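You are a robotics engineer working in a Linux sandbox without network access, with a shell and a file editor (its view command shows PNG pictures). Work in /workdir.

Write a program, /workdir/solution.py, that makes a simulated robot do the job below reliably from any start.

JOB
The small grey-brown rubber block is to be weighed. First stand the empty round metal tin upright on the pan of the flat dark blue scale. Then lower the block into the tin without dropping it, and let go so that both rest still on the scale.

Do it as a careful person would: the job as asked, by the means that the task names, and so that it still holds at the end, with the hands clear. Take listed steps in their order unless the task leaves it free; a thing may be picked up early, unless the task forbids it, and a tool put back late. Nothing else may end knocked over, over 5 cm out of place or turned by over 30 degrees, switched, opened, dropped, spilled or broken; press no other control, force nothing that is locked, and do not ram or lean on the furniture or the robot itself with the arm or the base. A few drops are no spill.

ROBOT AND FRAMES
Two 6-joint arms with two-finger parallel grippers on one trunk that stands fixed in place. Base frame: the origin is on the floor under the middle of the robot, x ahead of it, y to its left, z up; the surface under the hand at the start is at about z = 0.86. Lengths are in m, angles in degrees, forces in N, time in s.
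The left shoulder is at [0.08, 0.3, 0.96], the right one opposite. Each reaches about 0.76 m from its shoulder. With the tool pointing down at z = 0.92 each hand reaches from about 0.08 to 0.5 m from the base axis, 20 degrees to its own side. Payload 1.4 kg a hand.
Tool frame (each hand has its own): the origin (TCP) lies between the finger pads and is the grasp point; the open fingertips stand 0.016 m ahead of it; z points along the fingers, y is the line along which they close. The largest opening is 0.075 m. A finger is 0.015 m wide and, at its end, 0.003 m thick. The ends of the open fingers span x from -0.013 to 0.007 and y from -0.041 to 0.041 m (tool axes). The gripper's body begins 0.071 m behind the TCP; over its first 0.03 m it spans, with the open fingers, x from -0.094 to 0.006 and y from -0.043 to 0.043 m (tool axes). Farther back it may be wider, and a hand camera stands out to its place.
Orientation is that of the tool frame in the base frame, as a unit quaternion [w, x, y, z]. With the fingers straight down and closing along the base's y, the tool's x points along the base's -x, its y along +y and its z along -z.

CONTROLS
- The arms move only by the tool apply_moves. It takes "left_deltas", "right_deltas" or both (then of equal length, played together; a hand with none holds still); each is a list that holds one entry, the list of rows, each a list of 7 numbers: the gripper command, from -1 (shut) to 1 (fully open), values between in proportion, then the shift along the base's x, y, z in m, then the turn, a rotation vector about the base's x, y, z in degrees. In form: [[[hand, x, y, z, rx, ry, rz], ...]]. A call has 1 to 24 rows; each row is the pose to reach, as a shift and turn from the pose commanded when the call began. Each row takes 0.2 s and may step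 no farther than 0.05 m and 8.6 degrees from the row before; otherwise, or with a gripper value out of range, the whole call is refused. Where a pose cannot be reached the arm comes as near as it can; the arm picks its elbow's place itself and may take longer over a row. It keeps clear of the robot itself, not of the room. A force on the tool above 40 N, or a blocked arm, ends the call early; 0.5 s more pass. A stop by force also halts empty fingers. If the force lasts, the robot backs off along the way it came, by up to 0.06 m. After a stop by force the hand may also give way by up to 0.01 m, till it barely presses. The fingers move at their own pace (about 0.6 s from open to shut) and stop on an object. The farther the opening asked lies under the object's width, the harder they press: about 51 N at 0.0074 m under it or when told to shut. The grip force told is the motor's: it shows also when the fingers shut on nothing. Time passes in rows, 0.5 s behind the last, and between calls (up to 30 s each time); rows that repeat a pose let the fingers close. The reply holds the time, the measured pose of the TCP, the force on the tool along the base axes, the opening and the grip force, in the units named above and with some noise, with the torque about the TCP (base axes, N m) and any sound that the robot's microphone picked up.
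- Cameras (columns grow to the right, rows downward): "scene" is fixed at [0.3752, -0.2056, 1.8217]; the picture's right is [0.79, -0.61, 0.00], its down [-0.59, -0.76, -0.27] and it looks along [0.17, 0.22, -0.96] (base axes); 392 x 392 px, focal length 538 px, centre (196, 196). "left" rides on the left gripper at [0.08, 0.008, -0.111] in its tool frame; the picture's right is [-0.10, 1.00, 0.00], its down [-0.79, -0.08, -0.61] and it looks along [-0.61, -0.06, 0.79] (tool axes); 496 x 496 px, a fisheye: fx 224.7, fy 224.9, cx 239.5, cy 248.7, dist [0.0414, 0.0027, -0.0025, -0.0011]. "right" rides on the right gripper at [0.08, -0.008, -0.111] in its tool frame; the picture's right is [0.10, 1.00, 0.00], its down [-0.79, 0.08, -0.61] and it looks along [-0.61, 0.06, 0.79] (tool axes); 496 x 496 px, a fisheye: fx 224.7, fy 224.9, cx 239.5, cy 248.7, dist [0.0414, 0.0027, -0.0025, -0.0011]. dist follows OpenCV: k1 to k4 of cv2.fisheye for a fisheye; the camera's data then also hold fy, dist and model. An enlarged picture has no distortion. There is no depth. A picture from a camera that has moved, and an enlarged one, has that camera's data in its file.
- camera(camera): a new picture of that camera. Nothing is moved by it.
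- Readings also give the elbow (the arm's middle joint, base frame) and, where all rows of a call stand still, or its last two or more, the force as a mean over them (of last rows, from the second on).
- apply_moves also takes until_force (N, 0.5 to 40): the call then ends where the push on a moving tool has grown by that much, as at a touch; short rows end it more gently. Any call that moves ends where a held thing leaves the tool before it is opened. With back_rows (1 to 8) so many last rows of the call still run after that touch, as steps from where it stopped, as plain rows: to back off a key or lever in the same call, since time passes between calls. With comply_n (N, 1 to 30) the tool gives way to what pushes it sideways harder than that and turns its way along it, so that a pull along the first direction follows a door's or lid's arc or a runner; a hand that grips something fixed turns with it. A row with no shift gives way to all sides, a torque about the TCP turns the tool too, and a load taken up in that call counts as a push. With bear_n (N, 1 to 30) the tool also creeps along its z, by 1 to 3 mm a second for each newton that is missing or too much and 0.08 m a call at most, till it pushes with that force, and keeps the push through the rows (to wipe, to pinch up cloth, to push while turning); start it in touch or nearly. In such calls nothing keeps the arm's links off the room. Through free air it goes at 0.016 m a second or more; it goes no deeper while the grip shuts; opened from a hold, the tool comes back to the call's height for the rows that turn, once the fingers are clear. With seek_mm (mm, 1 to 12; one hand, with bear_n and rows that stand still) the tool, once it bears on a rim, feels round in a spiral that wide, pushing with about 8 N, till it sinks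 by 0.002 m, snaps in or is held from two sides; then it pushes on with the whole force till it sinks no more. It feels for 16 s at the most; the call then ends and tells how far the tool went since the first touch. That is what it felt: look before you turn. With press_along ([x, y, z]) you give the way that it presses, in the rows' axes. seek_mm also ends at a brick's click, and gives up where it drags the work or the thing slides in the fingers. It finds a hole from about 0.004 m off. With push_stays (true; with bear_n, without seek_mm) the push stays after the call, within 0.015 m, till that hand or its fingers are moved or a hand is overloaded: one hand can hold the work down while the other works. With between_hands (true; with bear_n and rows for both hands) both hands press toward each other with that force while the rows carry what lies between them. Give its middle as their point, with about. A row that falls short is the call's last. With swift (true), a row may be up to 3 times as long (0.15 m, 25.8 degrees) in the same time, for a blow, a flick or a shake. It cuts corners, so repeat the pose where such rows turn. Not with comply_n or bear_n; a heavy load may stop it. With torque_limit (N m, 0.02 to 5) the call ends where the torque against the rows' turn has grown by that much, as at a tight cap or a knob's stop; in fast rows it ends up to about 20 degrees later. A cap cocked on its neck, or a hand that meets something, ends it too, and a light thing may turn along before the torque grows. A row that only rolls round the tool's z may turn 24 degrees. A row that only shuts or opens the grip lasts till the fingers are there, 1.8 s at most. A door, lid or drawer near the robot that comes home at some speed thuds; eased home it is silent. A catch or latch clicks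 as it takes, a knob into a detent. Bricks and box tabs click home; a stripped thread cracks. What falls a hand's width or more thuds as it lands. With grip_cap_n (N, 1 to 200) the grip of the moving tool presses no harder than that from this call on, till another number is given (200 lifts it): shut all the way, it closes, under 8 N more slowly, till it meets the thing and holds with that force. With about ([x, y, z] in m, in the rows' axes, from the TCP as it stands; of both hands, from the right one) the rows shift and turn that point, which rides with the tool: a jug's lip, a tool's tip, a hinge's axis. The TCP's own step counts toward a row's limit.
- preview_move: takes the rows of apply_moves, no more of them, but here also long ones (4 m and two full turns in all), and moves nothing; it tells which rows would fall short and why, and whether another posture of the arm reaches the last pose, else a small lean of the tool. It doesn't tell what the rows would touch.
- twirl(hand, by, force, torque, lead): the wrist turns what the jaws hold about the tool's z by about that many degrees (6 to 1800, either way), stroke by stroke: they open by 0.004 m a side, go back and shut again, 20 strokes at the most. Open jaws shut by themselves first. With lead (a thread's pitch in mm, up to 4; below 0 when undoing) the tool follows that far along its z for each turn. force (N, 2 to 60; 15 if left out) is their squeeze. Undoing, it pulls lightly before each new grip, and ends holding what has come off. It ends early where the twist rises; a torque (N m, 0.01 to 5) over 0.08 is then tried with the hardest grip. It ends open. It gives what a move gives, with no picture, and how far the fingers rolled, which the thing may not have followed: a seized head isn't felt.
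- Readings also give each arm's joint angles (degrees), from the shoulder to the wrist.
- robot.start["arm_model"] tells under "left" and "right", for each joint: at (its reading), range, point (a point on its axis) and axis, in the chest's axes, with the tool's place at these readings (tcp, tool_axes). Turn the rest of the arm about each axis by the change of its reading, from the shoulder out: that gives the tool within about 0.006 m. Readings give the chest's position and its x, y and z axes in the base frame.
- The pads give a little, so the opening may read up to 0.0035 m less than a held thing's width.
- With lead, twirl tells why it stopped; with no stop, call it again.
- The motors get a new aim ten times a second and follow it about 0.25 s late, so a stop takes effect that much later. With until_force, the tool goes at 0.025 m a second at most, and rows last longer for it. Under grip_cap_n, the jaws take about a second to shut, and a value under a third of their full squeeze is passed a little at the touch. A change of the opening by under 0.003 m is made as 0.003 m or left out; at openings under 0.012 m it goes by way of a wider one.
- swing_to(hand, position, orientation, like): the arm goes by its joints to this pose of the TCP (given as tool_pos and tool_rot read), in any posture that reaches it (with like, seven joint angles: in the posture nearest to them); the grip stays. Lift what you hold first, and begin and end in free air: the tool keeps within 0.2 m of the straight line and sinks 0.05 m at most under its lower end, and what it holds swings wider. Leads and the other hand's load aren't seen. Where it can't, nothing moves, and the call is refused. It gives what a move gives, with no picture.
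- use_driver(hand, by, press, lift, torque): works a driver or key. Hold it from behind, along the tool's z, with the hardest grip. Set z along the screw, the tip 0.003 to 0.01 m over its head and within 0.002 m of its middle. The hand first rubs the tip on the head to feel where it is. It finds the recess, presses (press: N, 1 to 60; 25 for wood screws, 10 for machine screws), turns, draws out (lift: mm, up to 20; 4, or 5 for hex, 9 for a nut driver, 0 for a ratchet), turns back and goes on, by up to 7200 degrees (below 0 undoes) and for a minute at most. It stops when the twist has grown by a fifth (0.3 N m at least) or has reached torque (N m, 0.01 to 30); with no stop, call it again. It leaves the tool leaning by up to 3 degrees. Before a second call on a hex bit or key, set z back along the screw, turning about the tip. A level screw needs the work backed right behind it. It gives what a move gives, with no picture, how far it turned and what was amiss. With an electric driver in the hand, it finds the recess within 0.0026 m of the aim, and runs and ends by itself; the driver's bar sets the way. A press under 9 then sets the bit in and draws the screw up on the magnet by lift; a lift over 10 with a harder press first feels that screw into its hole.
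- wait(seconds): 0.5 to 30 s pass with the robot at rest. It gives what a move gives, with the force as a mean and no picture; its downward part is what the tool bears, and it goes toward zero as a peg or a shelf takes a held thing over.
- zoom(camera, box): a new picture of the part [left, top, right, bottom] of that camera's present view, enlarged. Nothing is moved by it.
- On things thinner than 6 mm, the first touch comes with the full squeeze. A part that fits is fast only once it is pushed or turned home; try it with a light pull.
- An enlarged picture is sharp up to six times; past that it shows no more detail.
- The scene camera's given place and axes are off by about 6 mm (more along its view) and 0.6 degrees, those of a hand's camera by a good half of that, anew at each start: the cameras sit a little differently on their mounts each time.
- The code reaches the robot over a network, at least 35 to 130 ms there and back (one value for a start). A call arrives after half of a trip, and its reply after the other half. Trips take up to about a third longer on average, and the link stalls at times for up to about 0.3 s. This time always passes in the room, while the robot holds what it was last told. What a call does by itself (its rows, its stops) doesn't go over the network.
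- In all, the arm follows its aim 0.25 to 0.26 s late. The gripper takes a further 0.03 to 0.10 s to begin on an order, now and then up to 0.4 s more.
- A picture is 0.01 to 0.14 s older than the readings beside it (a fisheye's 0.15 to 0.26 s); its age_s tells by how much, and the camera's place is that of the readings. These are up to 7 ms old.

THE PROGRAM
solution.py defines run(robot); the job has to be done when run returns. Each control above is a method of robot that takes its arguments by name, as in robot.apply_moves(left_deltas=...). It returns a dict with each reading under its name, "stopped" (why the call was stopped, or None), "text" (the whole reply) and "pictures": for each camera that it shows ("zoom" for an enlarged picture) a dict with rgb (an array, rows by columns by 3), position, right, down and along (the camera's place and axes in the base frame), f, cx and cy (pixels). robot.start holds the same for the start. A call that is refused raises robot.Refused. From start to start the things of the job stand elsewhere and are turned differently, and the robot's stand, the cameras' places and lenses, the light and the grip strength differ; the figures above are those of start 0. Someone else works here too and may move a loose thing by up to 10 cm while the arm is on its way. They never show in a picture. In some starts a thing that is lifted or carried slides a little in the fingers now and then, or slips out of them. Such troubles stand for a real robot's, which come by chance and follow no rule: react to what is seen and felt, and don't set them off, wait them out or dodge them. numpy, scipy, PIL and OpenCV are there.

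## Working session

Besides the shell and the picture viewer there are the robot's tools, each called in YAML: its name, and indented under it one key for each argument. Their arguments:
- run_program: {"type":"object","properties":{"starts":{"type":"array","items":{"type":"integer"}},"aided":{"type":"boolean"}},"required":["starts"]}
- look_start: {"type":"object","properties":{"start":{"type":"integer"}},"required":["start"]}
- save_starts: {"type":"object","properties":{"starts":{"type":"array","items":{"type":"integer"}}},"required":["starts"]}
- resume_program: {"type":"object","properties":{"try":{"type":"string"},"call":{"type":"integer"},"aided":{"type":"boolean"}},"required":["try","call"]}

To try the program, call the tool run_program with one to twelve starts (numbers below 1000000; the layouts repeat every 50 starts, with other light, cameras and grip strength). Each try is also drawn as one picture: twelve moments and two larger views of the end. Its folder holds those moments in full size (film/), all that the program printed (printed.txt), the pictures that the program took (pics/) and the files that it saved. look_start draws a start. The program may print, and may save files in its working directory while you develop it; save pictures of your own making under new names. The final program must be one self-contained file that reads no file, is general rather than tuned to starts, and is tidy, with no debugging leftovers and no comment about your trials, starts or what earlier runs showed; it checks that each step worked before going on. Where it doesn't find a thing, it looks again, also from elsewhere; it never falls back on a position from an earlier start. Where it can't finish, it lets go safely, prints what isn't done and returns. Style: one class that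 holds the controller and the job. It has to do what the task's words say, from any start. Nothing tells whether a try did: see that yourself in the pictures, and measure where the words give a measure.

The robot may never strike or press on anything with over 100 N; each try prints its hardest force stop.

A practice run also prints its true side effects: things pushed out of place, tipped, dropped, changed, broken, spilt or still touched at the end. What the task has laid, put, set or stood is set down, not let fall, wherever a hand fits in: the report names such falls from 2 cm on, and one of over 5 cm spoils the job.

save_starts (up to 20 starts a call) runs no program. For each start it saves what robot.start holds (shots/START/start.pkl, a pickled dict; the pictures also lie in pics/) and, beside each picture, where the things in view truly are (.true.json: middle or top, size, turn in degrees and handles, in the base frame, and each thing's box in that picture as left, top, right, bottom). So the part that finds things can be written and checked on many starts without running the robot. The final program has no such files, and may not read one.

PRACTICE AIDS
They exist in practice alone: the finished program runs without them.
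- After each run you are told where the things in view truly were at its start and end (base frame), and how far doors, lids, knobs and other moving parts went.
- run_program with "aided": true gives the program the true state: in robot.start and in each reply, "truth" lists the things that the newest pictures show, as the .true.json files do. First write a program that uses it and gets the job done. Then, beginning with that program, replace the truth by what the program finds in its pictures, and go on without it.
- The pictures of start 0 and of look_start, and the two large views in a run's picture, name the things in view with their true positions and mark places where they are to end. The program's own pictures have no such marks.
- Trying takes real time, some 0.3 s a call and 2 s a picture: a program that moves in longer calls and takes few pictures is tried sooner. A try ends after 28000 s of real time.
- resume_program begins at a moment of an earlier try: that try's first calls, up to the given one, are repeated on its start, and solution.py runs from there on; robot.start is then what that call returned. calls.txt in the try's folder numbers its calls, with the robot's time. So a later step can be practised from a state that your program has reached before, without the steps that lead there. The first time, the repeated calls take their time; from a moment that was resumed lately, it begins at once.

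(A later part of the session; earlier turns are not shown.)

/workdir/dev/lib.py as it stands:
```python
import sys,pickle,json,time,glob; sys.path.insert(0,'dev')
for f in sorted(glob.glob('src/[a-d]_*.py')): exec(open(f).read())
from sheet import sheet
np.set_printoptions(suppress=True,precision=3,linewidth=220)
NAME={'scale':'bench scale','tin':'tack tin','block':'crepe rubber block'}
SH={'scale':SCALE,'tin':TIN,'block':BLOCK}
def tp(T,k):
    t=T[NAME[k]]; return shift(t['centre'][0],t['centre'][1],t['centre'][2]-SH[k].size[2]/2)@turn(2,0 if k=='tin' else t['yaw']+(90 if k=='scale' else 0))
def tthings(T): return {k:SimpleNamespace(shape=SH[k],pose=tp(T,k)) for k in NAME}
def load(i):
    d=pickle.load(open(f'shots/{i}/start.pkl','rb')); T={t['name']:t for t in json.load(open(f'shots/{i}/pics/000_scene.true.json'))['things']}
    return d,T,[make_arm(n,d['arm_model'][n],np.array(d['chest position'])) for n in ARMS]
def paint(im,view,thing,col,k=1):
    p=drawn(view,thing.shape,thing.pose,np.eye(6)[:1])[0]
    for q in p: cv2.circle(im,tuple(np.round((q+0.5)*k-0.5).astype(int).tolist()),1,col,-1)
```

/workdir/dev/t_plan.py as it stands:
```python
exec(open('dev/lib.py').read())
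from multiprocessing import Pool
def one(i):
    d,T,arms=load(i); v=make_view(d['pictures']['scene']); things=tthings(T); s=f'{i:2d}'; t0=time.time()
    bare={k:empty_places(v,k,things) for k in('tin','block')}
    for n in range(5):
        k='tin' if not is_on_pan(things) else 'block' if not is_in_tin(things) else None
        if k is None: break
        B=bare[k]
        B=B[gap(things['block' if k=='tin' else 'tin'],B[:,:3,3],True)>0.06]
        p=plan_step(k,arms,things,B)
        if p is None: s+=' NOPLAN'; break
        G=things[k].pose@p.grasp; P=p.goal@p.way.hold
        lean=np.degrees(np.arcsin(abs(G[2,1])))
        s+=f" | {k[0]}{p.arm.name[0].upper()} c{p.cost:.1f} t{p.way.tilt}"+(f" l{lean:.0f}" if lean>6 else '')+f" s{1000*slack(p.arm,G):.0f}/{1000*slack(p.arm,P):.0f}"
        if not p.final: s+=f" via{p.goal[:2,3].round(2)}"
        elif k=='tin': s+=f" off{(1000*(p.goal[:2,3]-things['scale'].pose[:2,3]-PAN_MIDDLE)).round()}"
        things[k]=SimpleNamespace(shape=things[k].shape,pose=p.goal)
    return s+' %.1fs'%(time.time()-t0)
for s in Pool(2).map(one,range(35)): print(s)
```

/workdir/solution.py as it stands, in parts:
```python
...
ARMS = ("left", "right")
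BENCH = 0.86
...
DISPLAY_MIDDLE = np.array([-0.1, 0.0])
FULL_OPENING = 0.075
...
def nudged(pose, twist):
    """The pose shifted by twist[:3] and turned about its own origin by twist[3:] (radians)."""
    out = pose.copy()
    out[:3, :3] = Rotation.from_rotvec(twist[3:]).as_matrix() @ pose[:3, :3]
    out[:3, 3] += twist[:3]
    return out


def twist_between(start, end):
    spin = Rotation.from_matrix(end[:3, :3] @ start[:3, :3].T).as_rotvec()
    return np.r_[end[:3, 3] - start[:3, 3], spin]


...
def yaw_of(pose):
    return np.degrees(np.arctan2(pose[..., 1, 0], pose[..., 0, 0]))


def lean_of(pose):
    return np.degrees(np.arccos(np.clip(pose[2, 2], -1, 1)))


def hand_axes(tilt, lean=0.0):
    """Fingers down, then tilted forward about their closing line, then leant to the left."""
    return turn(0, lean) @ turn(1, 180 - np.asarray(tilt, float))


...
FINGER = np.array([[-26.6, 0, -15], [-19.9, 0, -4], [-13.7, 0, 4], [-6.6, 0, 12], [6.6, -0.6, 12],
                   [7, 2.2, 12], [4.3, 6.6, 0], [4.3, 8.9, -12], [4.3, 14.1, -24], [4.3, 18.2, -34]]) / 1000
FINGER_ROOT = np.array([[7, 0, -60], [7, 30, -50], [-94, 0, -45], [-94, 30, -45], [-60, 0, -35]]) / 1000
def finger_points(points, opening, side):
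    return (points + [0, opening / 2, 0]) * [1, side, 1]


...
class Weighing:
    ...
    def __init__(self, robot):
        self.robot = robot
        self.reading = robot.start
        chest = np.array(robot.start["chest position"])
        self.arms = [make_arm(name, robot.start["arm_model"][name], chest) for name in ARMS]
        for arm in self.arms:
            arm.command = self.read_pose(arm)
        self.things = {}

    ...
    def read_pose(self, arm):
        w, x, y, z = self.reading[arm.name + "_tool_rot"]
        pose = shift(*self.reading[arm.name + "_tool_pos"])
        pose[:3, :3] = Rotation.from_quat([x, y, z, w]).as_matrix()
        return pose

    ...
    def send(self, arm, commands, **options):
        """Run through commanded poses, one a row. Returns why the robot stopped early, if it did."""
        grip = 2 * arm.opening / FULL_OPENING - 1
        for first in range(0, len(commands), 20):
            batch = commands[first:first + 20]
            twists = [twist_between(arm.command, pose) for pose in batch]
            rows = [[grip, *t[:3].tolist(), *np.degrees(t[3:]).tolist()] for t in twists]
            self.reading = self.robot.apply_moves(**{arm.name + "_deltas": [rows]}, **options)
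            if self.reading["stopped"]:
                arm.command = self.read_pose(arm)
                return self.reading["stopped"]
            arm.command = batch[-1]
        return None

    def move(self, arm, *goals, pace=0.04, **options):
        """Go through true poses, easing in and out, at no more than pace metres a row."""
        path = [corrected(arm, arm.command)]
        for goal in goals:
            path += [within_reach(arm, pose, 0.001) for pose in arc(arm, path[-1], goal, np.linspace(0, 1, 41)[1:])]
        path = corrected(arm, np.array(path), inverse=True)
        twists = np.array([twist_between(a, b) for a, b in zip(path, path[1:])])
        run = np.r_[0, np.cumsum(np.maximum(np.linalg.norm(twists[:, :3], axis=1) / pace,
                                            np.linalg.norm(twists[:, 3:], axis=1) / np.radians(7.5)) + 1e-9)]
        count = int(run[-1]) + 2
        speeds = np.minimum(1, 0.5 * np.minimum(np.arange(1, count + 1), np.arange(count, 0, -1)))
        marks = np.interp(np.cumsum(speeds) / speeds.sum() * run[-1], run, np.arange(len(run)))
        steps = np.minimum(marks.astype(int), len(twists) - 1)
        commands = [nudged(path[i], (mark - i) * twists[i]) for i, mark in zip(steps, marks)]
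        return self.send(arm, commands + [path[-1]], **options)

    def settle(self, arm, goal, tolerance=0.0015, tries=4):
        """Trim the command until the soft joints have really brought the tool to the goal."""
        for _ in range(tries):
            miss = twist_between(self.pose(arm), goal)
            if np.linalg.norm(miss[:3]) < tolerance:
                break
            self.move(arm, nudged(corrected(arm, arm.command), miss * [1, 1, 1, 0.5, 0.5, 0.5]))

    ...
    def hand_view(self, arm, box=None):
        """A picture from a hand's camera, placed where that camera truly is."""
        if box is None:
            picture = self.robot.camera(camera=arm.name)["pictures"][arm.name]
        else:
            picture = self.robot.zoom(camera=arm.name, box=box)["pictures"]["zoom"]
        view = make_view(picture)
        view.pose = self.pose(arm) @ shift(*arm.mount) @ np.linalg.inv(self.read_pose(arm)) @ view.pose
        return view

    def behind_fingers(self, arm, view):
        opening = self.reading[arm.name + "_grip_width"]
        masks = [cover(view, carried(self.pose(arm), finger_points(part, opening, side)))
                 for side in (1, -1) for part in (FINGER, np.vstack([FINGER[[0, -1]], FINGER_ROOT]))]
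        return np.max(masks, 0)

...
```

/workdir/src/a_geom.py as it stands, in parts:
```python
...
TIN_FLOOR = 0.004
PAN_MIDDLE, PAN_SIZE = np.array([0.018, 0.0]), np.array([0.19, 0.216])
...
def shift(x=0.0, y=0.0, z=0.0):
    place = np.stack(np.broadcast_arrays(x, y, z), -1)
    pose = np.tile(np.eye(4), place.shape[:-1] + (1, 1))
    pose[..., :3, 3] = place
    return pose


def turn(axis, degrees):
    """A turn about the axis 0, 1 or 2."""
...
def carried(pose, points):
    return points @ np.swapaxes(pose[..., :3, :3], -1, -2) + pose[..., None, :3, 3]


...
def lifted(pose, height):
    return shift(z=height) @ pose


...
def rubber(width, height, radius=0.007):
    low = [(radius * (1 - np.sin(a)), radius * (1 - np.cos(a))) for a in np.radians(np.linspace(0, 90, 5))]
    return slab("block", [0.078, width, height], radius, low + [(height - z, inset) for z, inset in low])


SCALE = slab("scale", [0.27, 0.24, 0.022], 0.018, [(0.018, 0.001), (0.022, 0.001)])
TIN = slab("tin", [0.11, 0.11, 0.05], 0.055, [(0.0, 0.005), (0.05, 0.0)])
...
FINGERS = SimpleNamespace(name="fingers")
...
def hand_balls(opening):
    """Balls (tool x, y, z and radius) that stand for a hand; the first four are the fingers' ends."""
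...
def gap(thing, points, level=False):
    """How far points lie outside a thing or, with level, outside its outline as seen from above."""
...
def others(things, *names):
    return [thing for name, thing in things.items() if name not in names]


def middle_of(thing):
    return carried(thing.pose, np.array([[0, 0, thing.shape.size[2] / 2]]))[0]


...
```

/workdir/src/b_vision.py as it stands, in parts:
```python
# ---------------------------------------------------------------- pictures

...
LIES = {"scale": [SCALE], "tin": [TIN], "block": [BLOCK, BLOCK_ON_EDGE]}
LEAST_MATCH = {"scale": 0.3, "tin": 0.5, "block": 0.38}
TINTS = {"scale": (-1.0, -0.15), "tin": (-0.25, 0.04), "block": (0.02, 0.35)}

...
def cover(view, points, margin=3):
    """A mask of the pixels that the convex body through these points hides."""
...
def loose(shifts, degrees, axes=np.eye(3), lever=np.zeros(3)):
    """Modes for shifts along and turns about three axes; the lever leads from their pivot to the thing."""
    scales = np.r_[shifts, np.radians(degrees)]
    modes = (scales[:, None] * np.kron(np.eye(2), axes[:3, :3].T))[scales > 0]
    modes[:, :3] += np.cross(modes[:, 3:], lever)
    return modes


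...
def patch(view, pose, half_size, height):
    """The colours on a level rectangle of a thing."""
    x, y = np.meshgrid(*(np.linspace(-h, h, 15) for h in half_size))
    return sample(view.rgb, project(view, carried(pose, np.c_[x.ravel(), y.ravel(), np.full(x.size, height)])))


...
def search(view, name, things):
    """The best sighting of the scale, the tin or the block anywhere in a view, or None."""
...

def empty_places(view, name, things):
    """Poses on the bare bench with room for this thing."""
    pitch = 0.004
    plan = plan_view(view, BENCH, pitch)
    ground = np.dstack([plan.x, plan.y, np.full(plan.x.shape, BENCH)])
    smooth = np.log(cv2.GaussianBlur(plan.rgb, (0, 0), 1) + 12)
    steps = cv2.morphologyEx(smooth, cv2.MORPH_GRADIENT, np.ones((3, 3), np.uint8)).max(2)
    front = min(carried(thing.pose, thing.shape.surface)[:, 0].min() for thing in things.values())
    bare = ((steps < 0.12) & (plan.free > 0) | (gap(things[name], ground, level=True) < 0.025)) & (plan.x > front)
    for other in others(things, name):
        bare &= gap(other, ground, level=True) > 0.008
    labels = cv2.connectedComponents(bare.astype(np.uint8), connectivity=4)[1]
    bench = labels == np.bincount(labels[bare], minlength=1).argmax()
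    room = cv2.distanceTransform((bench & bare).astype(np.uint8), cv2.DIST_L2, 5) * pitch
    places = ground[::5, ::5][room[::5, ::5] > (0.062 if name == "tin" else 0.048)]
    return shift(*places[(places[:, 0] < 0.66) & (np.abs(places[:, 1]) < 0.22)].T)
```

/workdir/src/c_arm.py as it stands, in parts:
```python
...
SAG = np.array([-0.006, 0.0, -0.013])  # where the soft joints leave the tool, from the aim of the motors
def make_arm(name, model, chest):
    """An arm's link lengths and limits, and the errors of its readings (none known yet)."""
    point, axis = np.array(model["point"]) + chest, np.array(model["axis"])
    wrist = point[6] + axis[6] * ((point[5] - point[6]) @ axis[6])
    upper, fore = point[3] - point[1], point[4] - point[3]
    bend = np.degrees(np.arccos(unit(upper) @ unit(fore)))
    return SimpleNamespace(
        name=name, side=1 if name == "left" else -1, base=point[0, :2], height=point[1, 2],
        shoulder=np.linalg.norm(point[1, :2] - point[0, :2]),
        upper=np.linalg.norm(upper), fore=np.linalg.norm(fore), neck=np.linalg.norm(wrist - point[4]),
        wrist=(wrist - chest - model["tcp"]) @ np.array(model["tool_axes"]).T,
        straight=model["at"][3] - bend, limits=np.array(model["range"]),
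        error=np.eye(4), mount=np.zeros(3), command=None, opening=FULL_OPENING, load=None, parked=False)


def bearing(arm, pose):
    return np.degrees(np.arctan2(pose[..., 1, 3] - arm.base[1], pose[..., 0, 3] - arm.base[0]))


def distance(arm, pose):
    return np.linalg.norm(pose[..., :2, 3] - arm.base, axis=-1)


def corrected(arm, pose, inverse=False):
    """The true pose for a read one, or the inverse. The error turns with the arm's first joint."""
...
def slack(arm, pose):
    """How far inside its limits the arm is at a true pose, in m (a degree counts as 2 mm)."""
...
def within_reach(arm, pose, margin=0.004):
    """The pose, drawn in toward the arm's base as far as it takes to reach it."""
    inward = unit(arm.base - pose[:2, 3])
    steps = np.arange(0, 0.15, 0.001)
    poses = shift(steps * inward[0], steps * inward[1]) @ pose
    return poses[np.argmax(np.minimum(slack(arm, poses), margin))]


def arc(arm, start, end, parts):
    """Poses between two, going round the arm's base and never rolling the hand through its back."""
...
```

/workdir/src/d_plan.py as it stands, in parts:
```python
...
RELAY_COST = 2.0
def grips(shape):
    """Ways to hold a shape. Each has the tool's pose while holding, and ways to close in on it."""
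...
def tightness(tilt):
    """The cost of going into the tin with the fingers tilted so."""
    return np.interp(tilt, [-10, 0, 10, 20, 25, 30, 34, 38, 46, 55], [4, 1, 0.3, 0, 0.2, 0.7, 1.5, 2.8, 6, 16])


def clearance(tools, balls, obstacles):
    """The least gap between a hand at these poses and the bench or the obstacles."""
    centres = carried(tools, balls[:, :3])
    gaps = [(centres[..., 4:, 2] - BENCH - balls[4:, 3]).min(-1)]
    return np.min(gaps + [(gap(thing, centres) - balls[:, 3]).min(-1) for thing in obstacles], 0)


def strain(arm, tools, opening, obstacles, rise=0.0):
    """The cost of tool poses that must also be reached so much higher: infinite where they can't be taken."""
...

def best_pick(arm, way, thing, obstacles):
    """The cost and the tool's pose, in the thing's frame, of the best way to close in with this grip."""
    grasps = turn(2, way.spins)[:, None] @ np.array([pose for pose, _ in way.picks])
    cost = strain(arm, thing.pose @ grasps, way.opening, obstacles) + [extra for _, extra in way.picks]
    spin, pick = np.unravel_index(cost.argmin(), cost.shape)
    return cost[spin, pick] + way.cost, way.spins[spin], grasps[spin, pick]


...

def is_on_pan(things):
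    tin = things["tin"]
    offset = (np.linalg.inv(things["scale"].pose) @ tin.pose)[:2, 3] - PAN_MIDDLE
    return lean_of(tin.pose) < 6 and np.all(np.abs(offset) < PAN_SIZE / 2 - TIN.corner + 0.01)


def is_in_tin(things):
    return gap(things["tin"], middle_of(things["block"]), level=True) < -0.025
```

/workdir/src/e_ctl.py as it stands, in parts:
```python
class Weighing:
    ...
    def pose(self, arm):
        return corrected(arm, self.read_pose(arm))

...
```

View /workdir/v.png

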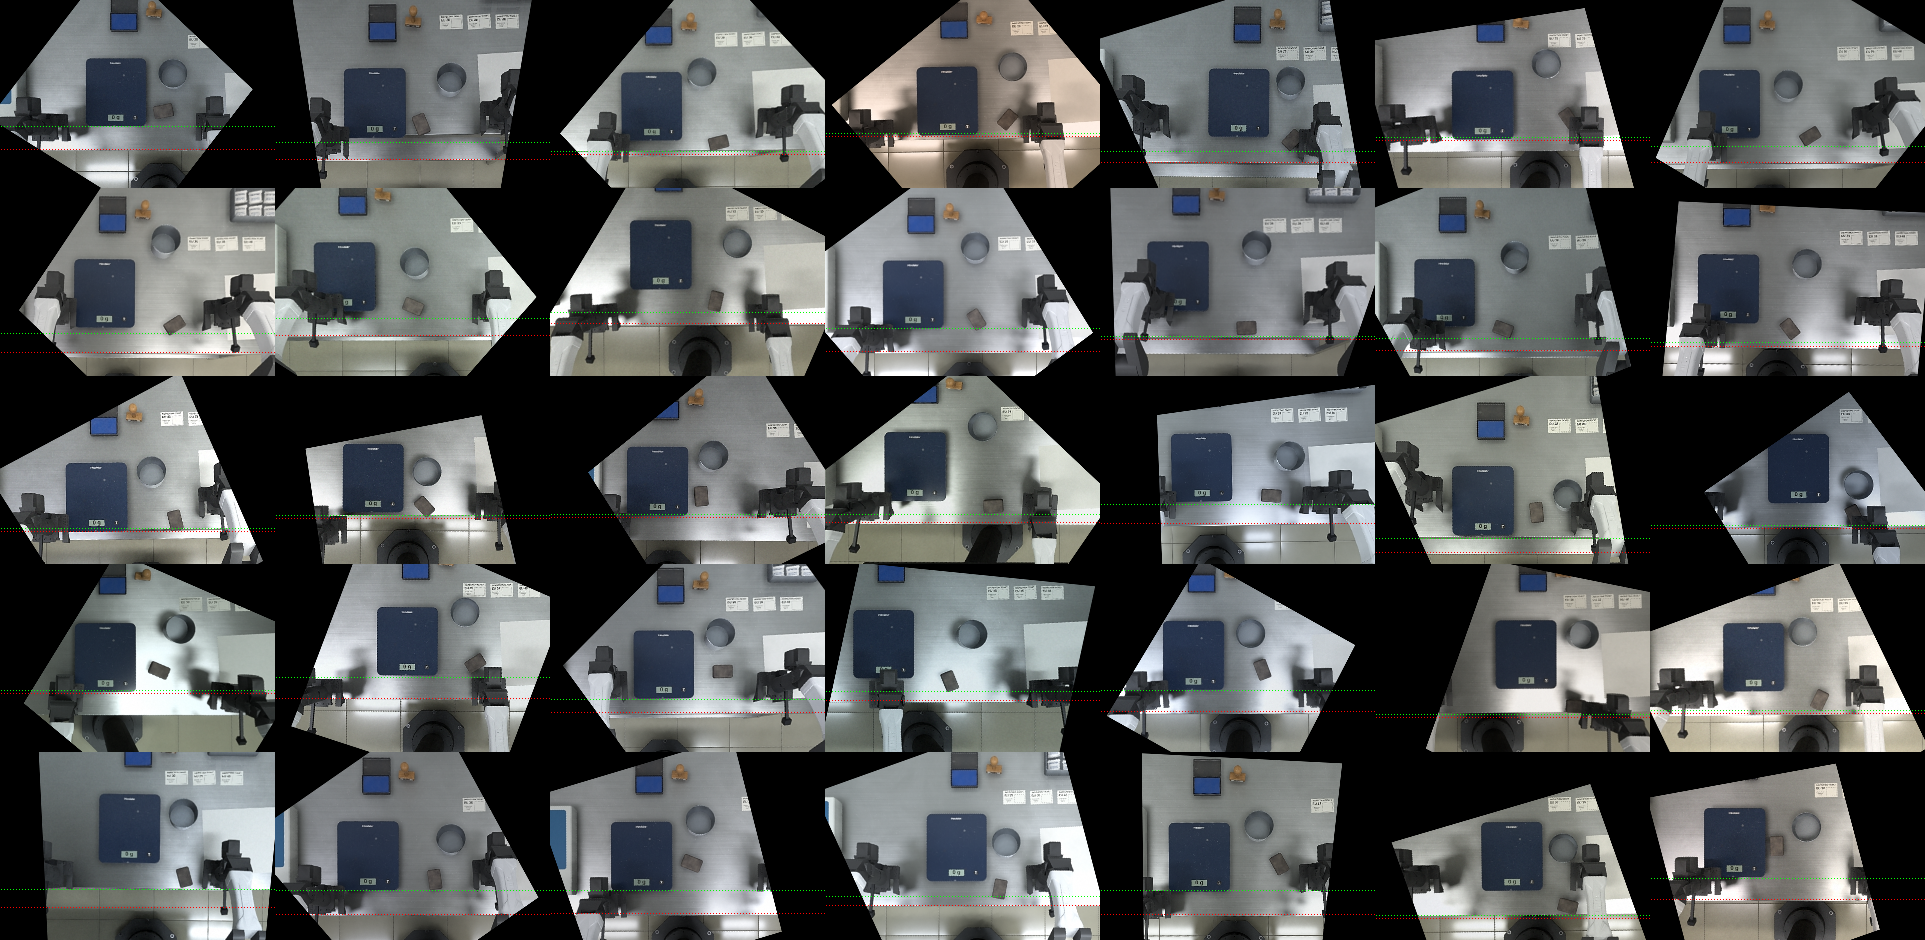

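```bash
cd /workdir && python - <<'EOF'
b=open('src/b_vision.py').read()
b=b.replace('''def empty_places(view, name, things):
    """Poses on the bare bench with room for this thing."""''','''def empty_places(view, name, things, front):
    """Poses with room for this thing on the bare bench, which reaches at least to x = front."""''')
b=b.replace('''    front = min(carried(thing.pose, thing.shape.surface)[:, 0].min() for thing in things.values())
''','')
b=b.replace('(0.062 if name == "tin" else 0.048)','(0.058 if name == "tin" else 0.046)')
open('src/b_vision.py','w').write(b)
d=open('src/d_plan.py').read()
i=d.index('def best_pick'); j=d.index('def is_on_pan')
d=d[:i]+'''def best_picks(arm, way, poses, obstacles):
    """For each pose of a thing, the cost, the turn and the tool's pose of the best way to close in on it."""
    grasps = turn(2, way.spins)[:, None] @ np.array([pose for pose, _ in way.picks])
    cost = strain(arm, poses[:, None, None] @ grasps, way.opening, obstacles) + [extra for _, extra in way.picks]
    spin, pick = np.unravel_index(cost.reshape(len(poses), -1).argmin(1), grasps.shape[:2])
    return cost.min((1, 2)) + way.cost, way.spins[spin], grasps[spin, pick]


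def best_spins(arm, way, places, spins, obstacles, rise=0.0):
    """For each place, the cost and the pose with which a thing held so is best set down there."""
    cost = strain(arm, places[:, None] @ turn(2, spins) @ way.hold, way.opening, obstacles, rise)
    return cost.min(1), places @ turn(2, spins[cost.argmin(1)])


def into_tin(arm, way, tins, scale):
    cost, goals = best_spins(arm, way, lifted(tins, TIN_FLOOR), np.arange(0, 360, 5), [scale], TIN.size[2] + 0.004)
    return cost + tightness(way.tilt), goals


def fetches(arms, thing, obstacles, bare):
    """For each arm and grip, what it costs to get a thing into it: at once, or by a stop on the bare bench."""
    options = []
    for arm in arms:
        for way in grips(thing.shape):
            (cost,), (spin,), (grasp,) = best_picks(arm, way, thing.pose[None], obstacles)
            options.append(SimpleNamespace(arm=arm, way=way, spin=spin, grasp=grasp, pick=cost, cost=cost, stop=None))
    if len(bare):
        if thing.shape is not TIN:
            bare = (bare[:, None] @ turn(2, np.arange(0, 180, 15))).reshape(-1, 4, 4)
        able = [option for option in options if np.isfinite(option.pick)] or options[:1]
        legs = [best_spins(option.arm, option.way, bare, option.way.spins, obstacles) for option in able]
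        there = np.array([option.pick + cost for option, (cost, _) in zip(able, legs)])
        trip = RELAY_COST + np.linalg.norm(bare[:, :2, 3] - thing.pose[:2, 3], axis=1)
        for option in options:
            if option.pick > there.min() + RELAY_COST:
                cost = there.min(0) + trip + best_picks(option.arm, option.way, bare, obstacles)[0]
                place = cost.argmin()
                if cost[place] < option.pick:
                    first = there[:, place].argmin()
                    option.cost, option.stop = cost[place], (able[first], legs[first][1][place])
    return options


def pan_places(arms, things, bare):
    """Places for the tin on the pan, and their cost: best near its middle, and in reach with the block."""
    scale, block, half = things["scale"], things["block"], PAN_SIZE / 2 - TIN.corner
    offsets = np.stack(np.meshgrid(*(np.linspace(-h, h, 11) for h in half + 0.003)), -1).reshape(-1, 2)
    places = shift(*carried(scale.pose, np.c_[PAN_MIDDLE + offsets, np.full(len(offsets), SCALE.size[2])]).T)
    cost = (offsets ** 2).sum(1) / 0.035 ** 2 + 2 * (np.abs(offsets) > half - 0.004).sum(1)
    if not is_in_tin(things):
        later = [min(option.cost, 15) + into_tin(option.arm, option.way, places, scale)[0]
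                 for option in fetches(arms, block, [scale], bare["block"])]
        cost += np.minimum(np.min(later, 0), 40)
        cost[gap(block, places[:, :3, 3], level=True) < TIN.corner + 0.005] = np.inf
    return places, cost


def plan_step(name, arms, things, bare):
    """The next pick and placement: to the goal or, where that is too hard at once, to a stop on the way."""
    obstacles = others(things, name, *["block"] * is_in_tin(things))
    options = fetches(arms, things[name], obstacles, bare[name])
    if name == "tin":
        places, place_cost = pan_places(arms, things, bare)
        ends = [best_spins(option.arm, option.way, places, option.way.spins, obstacles) for option in options]
    else:
        tin, place_cost = shift(*things["tin"].pose[:3, 3])[None], 0
        ends = [into_tin(option.arm, option.way, tin, things["scale"]) for option in options]
    total = np.array([option.cost + cost + place_cost for option, (cost, _) in zip(options, ends)])
    if not np.isfinite(total.min()):
        return None
    best, place = np.unravel_index(total.argmin(), total.shape)
    option, goal = options[best].stop or (options[best], ends[best][1][place])
    return SimpleNamespace(name=name, arm=option.arm, way=option.way, spin=option.spin, grasp=option.grasp,
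                           goal=goal, final=options[best].stop is None, cost=total.min())


'''+d[j:]
d=d.replace("    return gap(things[\"tin\"], middle_of(things[\"block\"]), level=True) < -0.025","    return bool(gap(things[\"tin\"], middle_of(things[\"block\"]), level=True) < -0.025)")
open('src/d_plan.py','w').write(d)
t=open('dev/t_plan.py').read()
t=t.replace("bare={k:empty_places(v,k,things) for k in('tin','block')}","front=min(carried(t.pose, t.shape.surface)[:, 0].min() for t in things.values()); bare={k:empty_places(v,k,things,front) for k in('tin','block')}")
t=t.replace('''        B=bare[k]
        B=B[gap(things['block' if k=='tin' else 'tin'],B[:,:3,3],True)>0.06]
        p=plan_step(k,arms,things,B)''','''        p=plan_step(k,arms,things,{n:B[gap(things['block' if n=='tin' else 'tin'],B[:,:3,3],True)>0.055] for n,B in bare.items()})''')
open('dev/t_plan.py','w').write(t)
EOF
OMP_NUM_THREADS=1 python dev/t_plan.py
```

```text
 0 | tR c8.3 t50 s59/26 off[-17.   0.] | bR c7.5 t30 s25/65 via[ 0.5  -0.11] | bL c4.0 t38 s14/42 0.9s
 1 | tR c1.8 t50 s107/29 off[-9.  0.] | bL c1.1 t25 s26/62 1.1s
 2 | tR c1.3 t50 s31/25 off[-9.  0.] | bL c0.6 t25 s35/57 1.4s
 3 | tR c6.1 t45 s29/59 off[-34. -22.] | bR c4.4 t38 s82/31 0.9s
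 4 | tR c2.8 t30 s33/39 off[-26. -22.] | bR c1.8 t30 s92/39 1.1s
 5 | tR c4.5 t50 s34/39 off[-9.  0.] | bR c3.9 t20 s85/57 via[ 0.46 -0.09] | bL c1.1 t30 s24/50 1.5s
 6 | tL c0.7 t38 s24/108 off[0. 0.] | bL c0.5 t25 s41/57 1.4s
 7 | tR c3.9 t50 l22 s17/31 off[-9.  0.] | bL c1.6 t30 s16/62 1.7s
 8 | tL c3.9 t50 s31/120 off[-9.  0.] | bL c3.3 t30 s9/43 1.1s
 9 | tR c14.8 t50 l14 s31/61 via[ 0.62 -0.09] | tL c11.8 t50 l14 s15/32 off[-34.  22.] | bL c8.7 t46 s31/18 1.1s
10 | tR c5.9 t50 l22 s24/22 off[-26. -22.] | bR c2.8 t20 s87/52 via[ 0.44 -0.01] | bL c0.5 t20 s40/46 2.2s
11 | tR c4.6 t50 l14 s26/81 via[0.54 0.03] | tL c1.5 t30 s34/38 off[-17.   0.] | bL c1.3 t30 s90/47 2.5s
12 | tL c2.6 t50 l14 s16/138 off[-9.  0.] | bL c1.1 t20 s53/48 1.9s
13 | tL c2.4 t50 l14 s25/142 off[-9.  0.] | bL c1.4 t20 s37/45 1.4s
14 | tL c3.2 t45 s34/145 off[0. 0.] | bR c2.9 t20 s101/75 via[ 0.4  -0.07] | bL c0.4 t20 s32/69 1.6s
15 | tL c3.7 t45 s34/121 off[-17.  11.] | bR c3.0 t20 s84/74 via[ 0.44 -0.05] | bL c0.8 t25 s28/45 0.9s
16 | tR c2.8 t50 s67/29 off[-9.  0.] | bL c2.2 t30 s21/63 1.1s
17 | tR c7.9 t50 l22 s8/145 via[ 0.5  -0.03] | tL c2.5 t30 s30/34 off[-9.  0.] | bL c2.4 t34 s19/47 2.0s
18 | tR c7.3 t50 s105/20 off[-26. -22.] | bR c5.5 t38 s78/33 via[ 0.52 -0.05] | bL c2.0 t34 s23/44 1.0s
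19 | tR c1.9 t30 s118/35 off[-17. -22.] | bR c1.2 t30 s121/42 1.2s
20 | tR c3.9 t30 s109/32 off[-34. -22.] | bR c2.4 t34 s82/34 0.8s
21 | tR c6.7 t50 s28/19 off[-34. -22.] | bR c4.3 t30 s40/32 via[ 0.5  -0.05] | bL c1.5 t30 s22/39 0.9s
22 | tR c12.2 t50 l22 s28/41 off[-34. -34.] | bR c8.6 t46 s63/22 0.8s
23 | tR c5.2 t45 s32/26 off[-17.   0.] | bR c4.5 t25 s32/66 via[ 0.46 -0.09] | bL c1.1 t30 s24/50 1.0s
24 | tL c5.4 t50 l22 s26/95 off[-34.   0.] | bL c2.6 t34 s62/37 0.9s
25 | tL c6.6 t50 l22 s15/122 off[-26.   0.] | bR c3.6 t30 s78/39 via[ 0.5  -0.03] | bL c1.2 t30 s28/43 1.4s
26 | tR c4.5 t38 s29/47 off[-34. -11.] | bR c3.3 t34 s49/34 1.0s
27 | tR c3.5 t50 s28/21 off[-26. -11.] | bL c2.0 t34 s31/44 1.1s
28 | tR c11.2 t50 s39/22 off[-34.  11.] | bR c9.4 t20 s95/76 via[ 0.46 -0.13] | bL c7.2 t46 s40/33 0.9s
29 | tR c4.2 t50 s115/20 off[-17. -11.] | bR c3.0 t20 s85/49 via[ 0.46 -0.03] | bL c0.7 t25 s29/58 1.2s
30 | tR c5.1 t50 s24/18 off[-26. -22.] | bR c3.0 t30 s36/70 via[ 0.46 -0.01] | bL c0.5 t20 s26/48 1.9s
31 | tR c4.9 t45 s92/31 off[-26.  11.] | bL c4.0 t38 s22/35 1.3s
32 | tR c3.9 t50 s38/25 off[-9.  0.] | bR c3.2 t20 s75/74 via[ 0.44 -0.05] | bL c0.8 t25 s28/46 1.4s
33 | tR c2.7 t30 s76/40 off[-26. -22.] | bR c1.8 t30 s88/40 0.9s
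34 | tL c6.7 t50 l22 s22/113 off[0. 0.] | bL c4.8 t34 s17/44 1.2s
```

```bash
cd /workdir && cat > src/e_ctl.py <<'EOF'
# ---------------------------------------------------------------- the robot

CRUISE = BENCH + 0.14
ROUNDS = 14


class Weighing:
    """The controller and the job. A step that goes wrong raises RuntimeError, and the job starts over from a new look."""

    def __init__(self, robot):
        self.robot = robot
        self.reading = robot.start
        chest = np.array(robot.start["chest position"])
        self.arms = [make_arm(name, robot.start["arm_model"][name], chest) for name in ARMS]
        for arm in self.arms:
            arm.command = self.read_pose(arm)
        self.things, self.bare, self.front = {}, {}, None

    # ------------------------------------------------------------ moving

    def read_pose(self, arm):
        w, x, y, z = self.reading[arm.name + "_tool_rot"]
        pose = shift(*self.reading[arm.name + "_tool_pos"])
        pose[:3, :3] = Rotation.from_quat([x, y, z, w]).as_matrix()
        return pose

    def pose(self, arm):
        return corrected(arm, self.read_pose(arm))

    def aim(self, arm):
        return corrected(arm, arm.command)

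    def width(self, arm):
        return self.reading[arm.name + "_grip_width"]

    def holds(self, arm):
        return arm.load is not None and max(0.0015, arm.load.width - 0.01) < self.width(arm) < arm.load.width + 0.006

    def send(self, arm, commands):
        """Run through commanded poses, one a row."""
        grip = 2 * arm.opening / FULL_OPENING - 1
        for first in range(0, len(commands), 24):
            batch = commands[first:first + 24]
            twists = [twist_between(arm.command, pose) for pose in batch]
            rows = [[grip, *t[:3].tolist(), *np.degrees(t[3:]).tolist()] for t in twists]
            self.reading = self.robot.apply_moves(**{arm.name + "_deltas": [rows]})
            if self.reading["stopped"]:
                pose = self.read_pose(arm)
                arm.command = shift(*turn(2, bearing(arm, pose))[:3, :3] @ SAG) @ pose
                raise RuntimeError(self.reading["stopped"])
            arm.command = batch[-1]
            if arm.load and not self.holds(arm):
                raise RuntimeError(f"the {arm.load.shape.name} is not in the fingers")

    def move(self, arm, *goals, pace=0.04):
        """Go through true poses, easing in and out, at no more than pace metres a row."""
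        arm.parked = False
        path = [self.aim(arm)]
        for goal in goals:
            count = 2 + int(np.abs(twist_between(path[-1], goal) * [100, 100, 100, 20, 20, 20]).sum())
            path += [within_reach(arm, pose, 0.001) for pose in arc(arm, path[-1], goal, np.linspace(0, 1, count)[1:])]
        path = [arm.command, *corrected(arm, np.array(path[1:]), inverse=True)]
        twists = np.array([twist_between(a, b) for a, b in zip(path, path[1:])])
        run = np.r_[0, np.cumsum(np.maximum(np.linalg.norm(twists[:, :3], axis=1) / pace,
                                            np.linalg.norm(twists[:, 3:], axis=1) / np.radians(7.5)) + 1e-9)]
        count = int(run[-1]) + 2
        speeds = np.minimum(1, 0.5 * np.minimum(np.arange(1, count + 1), np.arange(count, 0, -1)))
        marks = np.interp(np.cumsum(speeds) / speeds.sum() * run[-1], run, np.arange(len(run)))
        steps = np.minimum(marks.astype(int), len(twists) - 1)
        self.send(arm, [nudged(path[i], (mark - i) * twists[i]) for i, mark in zip(steps, marks)] + [path[-1]])

    def travel(self, arm, goal):
        """Take the empty hand to a pose, over the top of everything."""
        self.move(arm, *[within_reach(arm, lifted(pose, max(0, CRUISE - pose[2, 3]))) for pose in (self.aim(arm), goal)],
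                  within_reach(arm, goal))

    def park(self, arm, outward=40):
        if arm.parked != outward:
            self.travel(arm, shift(*arm.base) @ turn(2, outward * arm.side) @ shift(0.28, 0, CRUISE + 0.03) @ hand_axes(20))
            arm.parked = outward

    def make_way(self, arm):
        for other in self.arms:
            if other is not arm:
                self.park(other)

    def settle(self, arm, goal, tolerance=0.002):
        """Trim the command until the soft joints have really brought the tool to the goal."""
        goal = within_reach(arm, goal, 0.001)
        for gain in (1.0, 0.8, 0.8):
            miss = twist_between(self.pose(arm), goal)
            if np.linalg.norm(miss[:2]) < tolerance and -0.012 < miss[2] < 0.002:
                break
            self.move(arm, nudged(self.aim(arm), gain * miss * [1, 1, 0.7, 0.5, 0.5, 0.5]))

    def lower(self, arm, goal, beyond=0.0):
        """Feel down to the goal, or by beyond past it, until the tool is borne. Returns the height left over."""
        pressed, limit = 0.0, 0.022
        for _ in range(30):
            miss = twist_between(self.pose(arm), goal)
            height = -miss[2]
            if height < 0.0015 - beyond or pressed > limit:
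                break
            step = np.clip(height - 0.006, min(0.004, max(height + beyond, 0.002)), 0.012)
            trim = miss * [0.7, 0.7, 0, 0.3, 0.3, 0.3] * (pressed < 0.003 or limit > 0.02)
            self.move(arm, nudged(self.aim(arm), trim - [0, 0, step, 0, 0, 0]))
            gone = height - (self.pose(arm)[2, 3] - goal[2, 3])
            pressed, limit = (0.0, 0.0065) if gone > 0.65 * step else (pressed + step - gone, limit)
        if pressed > 0.004:
            self.move(arm, lifted(self.aim(arm), pressed - 0.002))
        return self.pose(arm)[2, 3] - goal[2, 3]

    def grip(self, arm, opening):
        arm.opening = min(opening, FULL_OPENING)
        self.send(arm, [arm.command] * 2)

    # ------------------------------------------------------------ looking

    def hand_view(self, arm, box=None):
        """A picture from a hand's camera, placed where that camera truly is."""
        if box is None:
            picture = self.robot.camera(camera=arm.name)["pictures"][arm.name]
        else:
            picture = self.robot.zoom(camera=arm.name, box=box)["pictures"]["zoom"]
        view = make_view(picture)
        view.pose = self.pose(arm) @ shift(*arm.mount) @ np.linalg.inv(self.read_pose(arm)) @ view.pose
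        return view

    def behind_hand(self, arm, view, with_load=True):
        """A mask of what the fingers and their load hide."""
        parts = [finger_points(part, self.width(arm), side)
                 for side in (1, -1) for part in (FINGER, np.vstack([FINGER[[0, -1]], FINGER_ROOT]))]
        if arm.load and with_load:
            parts.append(carried(arm.load.held, arm.load.shape.surface))
        return np.max([cover(view, carried(self.pose(arm), part)) for part in parts], 0)

    def calibrate(self, arm):
        """Find from the fingers how the camera sits on its mount, and from the scale how far the readings are off."""
        scale = self.things["scale"]
        self.make_way(arm)
        for back, aside, tilt in ((0.08, 0, 32), (0.15, 8, 25), (0.12, -8, 36)):
            arm.opening = FULL_OPENING
            self.travel(arm, shift(*arm.base) @ turn(2, bearing(arm, scale.pose) + aside)
                        @ shift(min(distance(arm, scale.pose), 0.58) - back, 0, CRUISE + 0.03) @ hand_axes(tilt))
            view, tool, read = self.hand_view(arm, [150, 160, 330, 340]), self.pose(arm), self.read_pose(arm)
            fingers = fit(view, FINGERS, tool, loose([0.003, 0.003, 0.005], [0.3] * 3, view.pose))
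            if fingers.match < 0.5:
                continue
            arm.mount = arm.mount + (np.linalg.inv(fingers.pose) @ tool)[:3, 3]
            view = self.hand_view(arm)
            seen = fit(view, SCALE, scale.pose, loose([0.01] * 3, [3] * 3, lever=scale.pose[:3, 3] - tool[:3, 3]),
                       self.behind_hand(arm, view))
            if seen.match > 0.4:
                error = twist_between(read, scale.pose @ np.linalg.inv(seen.pose) @ tool)
                arm.error = nudged(np.eye(4), (error.reshape(2, 3) @ turn(2, bearing(arm, read))[:3, :3]).ravel())
                arm.calibrated = True
                return
        raise RuntimeError(f"the {arm.name} hand's camera doesn't find the scale")

    def views(self):
        """Views of the work area: from above, then again with the arms elsewhere, then from the hands."""
        for outward in (40, 62):
            for arm in self.arms:
                self.park(arm, outward)
            yield make_view(self.robot.camera(camera="scene")["pictures"]["scene"])
        for arm in self.arms:
            self.make_way(arm)
            for inward, radius in ((10, 0.42), (35, 0.47)):
                self.travel(arm, shift(*arm.base) @ turn(2, -inward * arm.side) @ shift(radius, 0, CRUISE + 0.05) @ hand_axes(25))
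                view = self.hand_view(arm)
                view.free &= 1 - self.behind_hand(arm, view)
                yield view

    def survey(self):
        """Find the scale, the tin and the block afresh."""
        found, scene = {}, None
        for view in self.views():
            scene = scene or view
            for name in LIES:
                seen = found.get(name) or search(view, name, found)
                if seen is None:
                    break
                if name == "scale" and name not in found:
                    seen = self.faced(view, seen)
                found[name] = seen
            else:
                self.things = found
                self.front = self.front or min(carried(t.pose, t.shape.surface)[:, 0].min() for t in found.values())
                self.bare = {name: empty_places(scene, name, found, self.front) for name in ("tin", "block")}
                return
        raise RuntimeError(f"the {name} can't be found")

    def faced(self, view, scale):
        """The scale with its x axis pointing away from its display."""
        poses = [scale.pose @ turn(2, half) for half in (0, 180)]
        known = self.things.get("scale")
        if known is None:
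            scale.pose = max(poses, key=lambda pose: patch(view, pose @ shift(*DISPLAY_MIDDLE), [0.01, 0.03], 0.022).mean())
            return scale
        scale.pose = max(poses, key=lambda pose: pose[:3, 0] @ known.pose[:3, 0])
        return known if np.linalg.norm(scale.pose[:3, 3] - known.pose[:3, 3]) < 0.005 else scale

    def look_at(self, arm, view, name):
        """A close sighting of a thing that should be near its known place."""
        known, hidden = self.things[name], self.behind_hand(arm, view)
        lean = 1.2 if lean_of(known.pose) < 3 else 5
        modes = loose([0.008, 0.008, 0.004], [lean, lean, {"scale": 1.5, "tin": 0, "block": 5}[name]])
        seen = max((fit(view, shape, known.pose, modes, hidden) for shape in LIES[name]), key=lambda s: s.match)
        if seen.match < LEAST_CLOSE_MATCH[name] or seen.shape is not known.shape:
            raise RuntimeError(f"the {name} is not where it was")
        return seen

    def look_at_load(self, arm, view):
        """Find how the held thing sits in the fingers by now."""
        load, tool = arm.load, self.pose(arm)
        guess = tool @ load.held
        if load.shape is TIN:
            shape, hidden, degrees = TIN, 0, [2.5, 7, 0]
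        else:
            shape = rubber(self.width(arm) + 0.001, load.shape.size[2])
            hidden, degrees = self.behind_hand(arm, view, with_load=False), [1.5, 7, 1.5]
        seen = fit(view, shape, guess, loose([0.005, 0.001, 0.005], degrees, guess, guess[:3, 3] - tool[:3, 3]), hidden)
        if seen.match > LEAST_MATCH[shape.name]:
            load.held = np.linalg.inv(tool) @ seen.pose
        return seen

    # ------------------------------------------------------------ handling

    def pick(self, step):
        arm, way, name = step.arm, step.way, step.name
        self.make_way(arm)
        arm.opening = way.opening
        back = 0.035 if name == "tin" else 0.01
        self.travel(arm, lifted(self.things[name].pose @ step.grasp @ shift(z=-back), 0.06 - 0.8 * back))
        thing = self.look_at(arm, self.hand_view(arm), name)
        grasp = thing.pose @ step.grasp
        if slack(arm, grasp) < -0.008:
            raise RuntimeError(f"the {name} is out of reach")
        self.move(arm, lifted(grasp, 0.022), pace=0.02)
        self.settle(arm, lifted(grasp, 0.026), 0.005)
        if self.lower(arm, grasp) > 0.007:
            raise RuntimeError(f"the fingers don't get down round the {name}")
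        self.grip(arm, 0)
        origin = shift(*thing.pose[:3, 3]) @ turn(2, yaw_of(thing.pose) + step.spin)
        arm.load = SimpleNamespace(shape=thing.shape, width=way.width, held=np.linalg.inv(way.hold), origin=origin)
        if not self.holds(arm):
            raise RuntimeError(f"the fingers didn't catch the {name}")
        self.move(arm, lifted(origin @ way.hold, 0.045), pace=0.015)

    def carry(self, arm, tool):
        """Take the load to a pose of the tool, no higher than it takes to clear the other things."""
        load, lifts = arm.load, np.arange(0, 0.12, 0.005)
        foot = carried(load.held, load.shape.surface[load.shape.surface[:, 2] == 0])
        balls = np.vstack([hand_balls(load.width), np.c_[foot, np.zeros(len(foot))]])
        route = np.array([within_reach(arm, pose) for pose in arc(arm, self.aim(arm), tool, np.linspace(0, 1, 25))])
        obstacles = others(self.things, load.shape.name)
        room = clearance(shift(z=lifts)[:, None] @ route, balls, obstacles)
        heights = uniform_filter1d(maximum_filter1d(lifts[np.minimum(room, 0.024).argmax(0)], 9), 5)
        self.move(arm, *(shift(z=heights) @ route), tool, pace=0.03)

    def setting_pose(self, arm, goal, in_tin):
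        """The tool's pose that puts the load on the goal, as level as the arm can hold it there."""
        load = arm.load
        level = goal @ np.linalg.inv(load.held)
        nominal = twist_between(level, goal @ load.hold)[3:]
        options = []
        for part in np.linspace(0, 1, 6):
            tool = nudged(level, np.r_[0, 0, 0, part * nominal])
            surface = carried(tool @ load.held, load.shape.surface)
            tool[:3, 3] += goal[:3, 3] - np.r_[surface[:, :2].mean(0), surface[:, 2].min()]
            spare = min(slack(arm, tool), slack(arm, lifted(tool, 0.05 * in_tin)) + 0.005)
            room = clearance(tool, hand_balls(load.width), [self.things["scale"]])
            tilt = np.degrees(np.arccos(-tool[2, 2]))
            cost = (lean_of(tool @ load.held) / 4) ** 2 + in_tin * tightness(tilt)
            options.append((cost + (max(0.004 - spare, 0) / 0.002) ** 2 + (max(0.008 - room, 0) / 0.003) ** 2, tool))
        return min(options, key=lambda option: option[0])[1]

    def place(self, step):
        arm, goal = step.arm, step.goal
        in_tin = step.final and step.name == "block"
        rise = TIN.size[2] + 0.02 if in_tin else 0.035
        self.carry(arm, lifted(self.setting_pose(arm, goal, in_tin), rise))
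        for _ in range(3):
            for look in range(2 if in_tin else 1):
                view = self.hand_view(arm)
                self.look_at_load(arm, view)
                if step.final:
                    goal = self.goal_as_seen(arm, view, step)
                tool = self.setting_pose(arm, goal, in_tin)
                self.settle(arm, lifted(tool, rise - 0.012), 0.002 if in_tin else 0.005)
            if self.lower(arm, tool, beyond=0.012) < 0.014:
                return self.release(arm)
            self.move(arm, lifted(tool, rise + 0.01), pace=0.015)
        raise RuntimeError(f"the {step.name} doesn't go down to its place")

    def goal_as_seen(self, arm, view, step):
        """The step's goal, moved along with the hand camera's sighting of the scale or the tin."""
        name = "scale" if step.name == "tin" else "tin"
        known, seen = self.things[name], self.look_at(arm, view, name)
        if name == "tin":
            return shift(*middle_of(seen) - middle_of(known)) @ step.goal
        return shift(*(seen.pose @ np.linalg.inv(known.pose) @ step.goal)[:3, 3] - step.goal[:3, 3]) @ step.goal

    def release(self, arm):
        """Open the fingers a little and draw them out upward."""
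        wall = self.width(arm) < 0.01
        arm.load = None
        self.grip(arm, self.width(arm) + (0.024 if wall else 0.012))
        self.move(arm, lifted(self.aim(arm) @ shift(z=-0.008), 0.07), pace=0.015)

    def let_go(self, arm):
        """After a setback: put back what is still held, and free the hand."""
        if self.holds(arm):
            tool = self.setting_pose(arm, arm.load.origin, False)
            self.move(arm, lifted(self.aim(arm), 0.04), pace=0.015)
            self.carry(arm, lifted(tool, 0.035))
            self.lower(arm, tool, beyond=0.03)
        if not arm.parked:
            self.release(arm)

    # ------------------------------------------------------------ the job

    def next_thing(self):
        return "tin" if not is_on_pan(self.things) else "block" if not is_in_tin(self.things) else None

    def work(self):
        """Look, and do the next step. Returns True when nothing is left to do."""
        self.survey()
        name = self.next_thing()
        if name is None:
            return True
        for arm in self.arms:
            if not arm.calibrated:
                self.calibrate(arm)
        step = plan_step(name, self.arms, self.things, self.bare)
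        if step is None:
            raise RuntimeError(f"no way is found to move the {name}")
        self.pick(step)
        self.place(step)
        return False

    def run(self):
        for _ in range(ROUNDS):
            try:
                for arm in self.arms:
                    if arm.troubled:
                        self.let_go(arm)
                        arm.troubled = False
                if self.work():
                    print("The tin stands on the pan with the block in it.")
                    return
            except (RuntimeError, self.robot.Refused) as setback:
                print("Setback:", setback)
                for arm in self.arms:
                    arm.troubled = not arm.parked
        print("Not done.")


def run(robot):
    Weighing(robot).run()
EOF
python - <<'EOF'
c=open('/workdir/src/c_arm.py').read()
c=c.replace('load=None, parked=False)','load=None,\n        parked=False, calibrated=False, troubled=False)')
open('/workdir/src/c_arm.py','w').write(c)
b=open('/workdir/src/b_vision.py').read()
b=b.replace('TINTS = {','LEAST_CLOSE_MATCH = {"scale": 0.3, "tin": 0.5, "block": 0.42}\nTINTS = {')
open('/workdir/src/b_vision.py','w').write(b)
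e=open('/workdir/src/e_ctl.py').read()
e=e.replace("width=way.width, held=np.linalg.inv(way.hold), origin=origin)","width=way.width, hold=way.hold, held=np.linalg.inv(way.hold),\n                                   origin=origin)")
open('/workdir/src/e_ctl.py','w').write(e)
EOF
cat > dev/debug.py <<'EOF'


# ======== development wrapper
import pickle,time,re
NAME={'scale':'bench scale','tin':'tack tin','block':'crepe rubber block'}
np.set_printoptions(suppress=True,precision=3,linewidth=200)
MM=np.array([1e3,1e3,1e3,57.3,57.3,57.3])
LOG=open('dbg.txt','w'); FITS=[]; _fit=fit
def say(*a): print(*a,file=LOG,flush=True)
def fit(view,shape,guess,modes,hidden=0):
    r=_fit(view,shape,guess,modes,hidden)
    FITS.append(dict(view=getattr(view,'n',None),vpose=view.pose.copy(),name=shape.name,size=getattr(shape,'size',None),guess=guess,modes=modes,pose=r.pose.copy(),match=r.match,hidden=np.packbits(hidden) if np.ndim(hidden) else None))
    if view.dist is not None or shape is FINGERS: say('     fit',getattr(view,'n',None),shape.name,'m%.2f sh%.2f su%.1f'%(r.match,r.shown,r.surprise),(twist_between(guess,r.pose)*MM).round(1))
    return r
PICS=[]; _mv=make_view
def make_view(p):
    v=_mv(p); v.n=len(PICS); PICS.append(p); return v
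class Spy:
    def __init__(s,robot): s.r=robot; s.start=robot.start; s.Refused=robot.Refused; s.truth={}; s.n=0; s.upd(robot.start)
    def upd(s,r):
        for t in r.get('truth',[]): s.truth[t['name']]=t
        return r
    def __getattr__(s,k):
        def f(**a):
            s.n+=1; r=s.upd(getattr(s.r,k)(**a))
            if k=='apply_moves':
                odd=[l for l in r['text'].split('\n') if not re.match(r'(left|right|chest|time_s|stops so far)',l)]
                if odd: say('   TEXT',odd)
            return r
        return f
    def tell(s):
        return ' '.join(f"{k}{s.truth[NAME[k]]['centre']}t{s.truth[NAME[k]]['tilt']}f{s.truth[NAME[k]]['foot_top_z'][0]}" for k in('tin','block') if NAME[k] in s.truth)
class X(Weighing):
    def st(s,arm,tag):
        say(f"  [{s.robot.n} {s.reading['time_s']:.0f}s] {tag} {arm.name[0]} w{s.width(arm)} F{s.reading[arm.name+'_contact_force']} tcp{s.pose(arm)[:3,3].round(4)} lag{(twist_between(arm.command,s.read_pose(arm))*MM).round(1)[:3]} sl{slack(arm,s.aim(arm))*1e3:.0f}",s.robot.tell())
    def send(s,arm,c):
        try: super().send(arm,c)
        finally: s.st(arm,'send%d'%len(c))
    def survey(s):
        try: super().survey()
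        finally: say('SURVEY',{k:(middle_of(t).round(3).tolist(),round(float(yaw_of(t.pose))),round(lean_of(t.pose)),round(t.match,2),t.shape.size[2]) for k,t in s.things.items()},{k:len(b) for k,b in s.bare.items()})
    def calibrate(s,arm):
        super().calibrate(arm); say('CALIB',arm.name,(arm.mount*1e3).round(1),(twist_between(np.eye(4),arm.error)*MM).round(1))
    def pick(s,p):
        G=s.things[p.name].pose@p.grasp
        m=f"STEP {p.name} {p.arm.name} c{p.cost:.1f} tilt{p.way.tilt} lean{np.degrees(np.arcsin(abs(G[2,1]))):.0f} final {p.final} goal{p.goal[:3,3].round(3)} sl{slack(p.arm,G)*1e3:.0f}/{slack(p.arm,p.goal@p.way.hold)*1e3:.0f}"
        say(m); print(m); super().pick(p)
    def lower(s,arm,goal,beyond=0.0):
        say(' LOWER to',goal[:3,3].round(4)); r=super().lower(arm,goal,beyond); say(' LOWERED',(twist_between(goal,s.pose(arm))*MM).round(1)); return r
    def look_at_load(s,arm,view):
        r=super().look_at_load(arm,view); say(' LOAD',(twist_between(np.eye(4),arm.load.hold@arm.load.held)*MM).round(1),'seen',middle_of(r)); return r
    def look_at(s,arm,view,name):
        r=super().look_at(arm,view,name); say(' SEEN',name,middle_of(r)); return r
    def work(s):
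        try: return super().work()
        except Exception as e: say('SETBACK',e); raise
def run(robot):
    t=time.process_time()
    try: X(Spy(robot)).run()
    finally: pickle.dump((PICS,FITS),open('log.pkl','wb')); say('cpu',time.process_time()-t)
EOF
cat > build.sh <<'EOF'
#!/bin/bash
cd /workdir
python - "$@" <<'PY'
import sys,glob
s='\n\n\n'.join(open(f).read().strip('\n') for f in sorted(glob.glob('src/*.py')))+'\n'
for f in sys.argv[1:]: s+=open(f).read()
open('solution.py','w').write(s); compile(s,'solution.py','exec')
PY
EOF
chmod +x build.sh; ./build.sh dev/debug.py; wc solution.py
```

```text
 1088  6276 54575 solution.py
```

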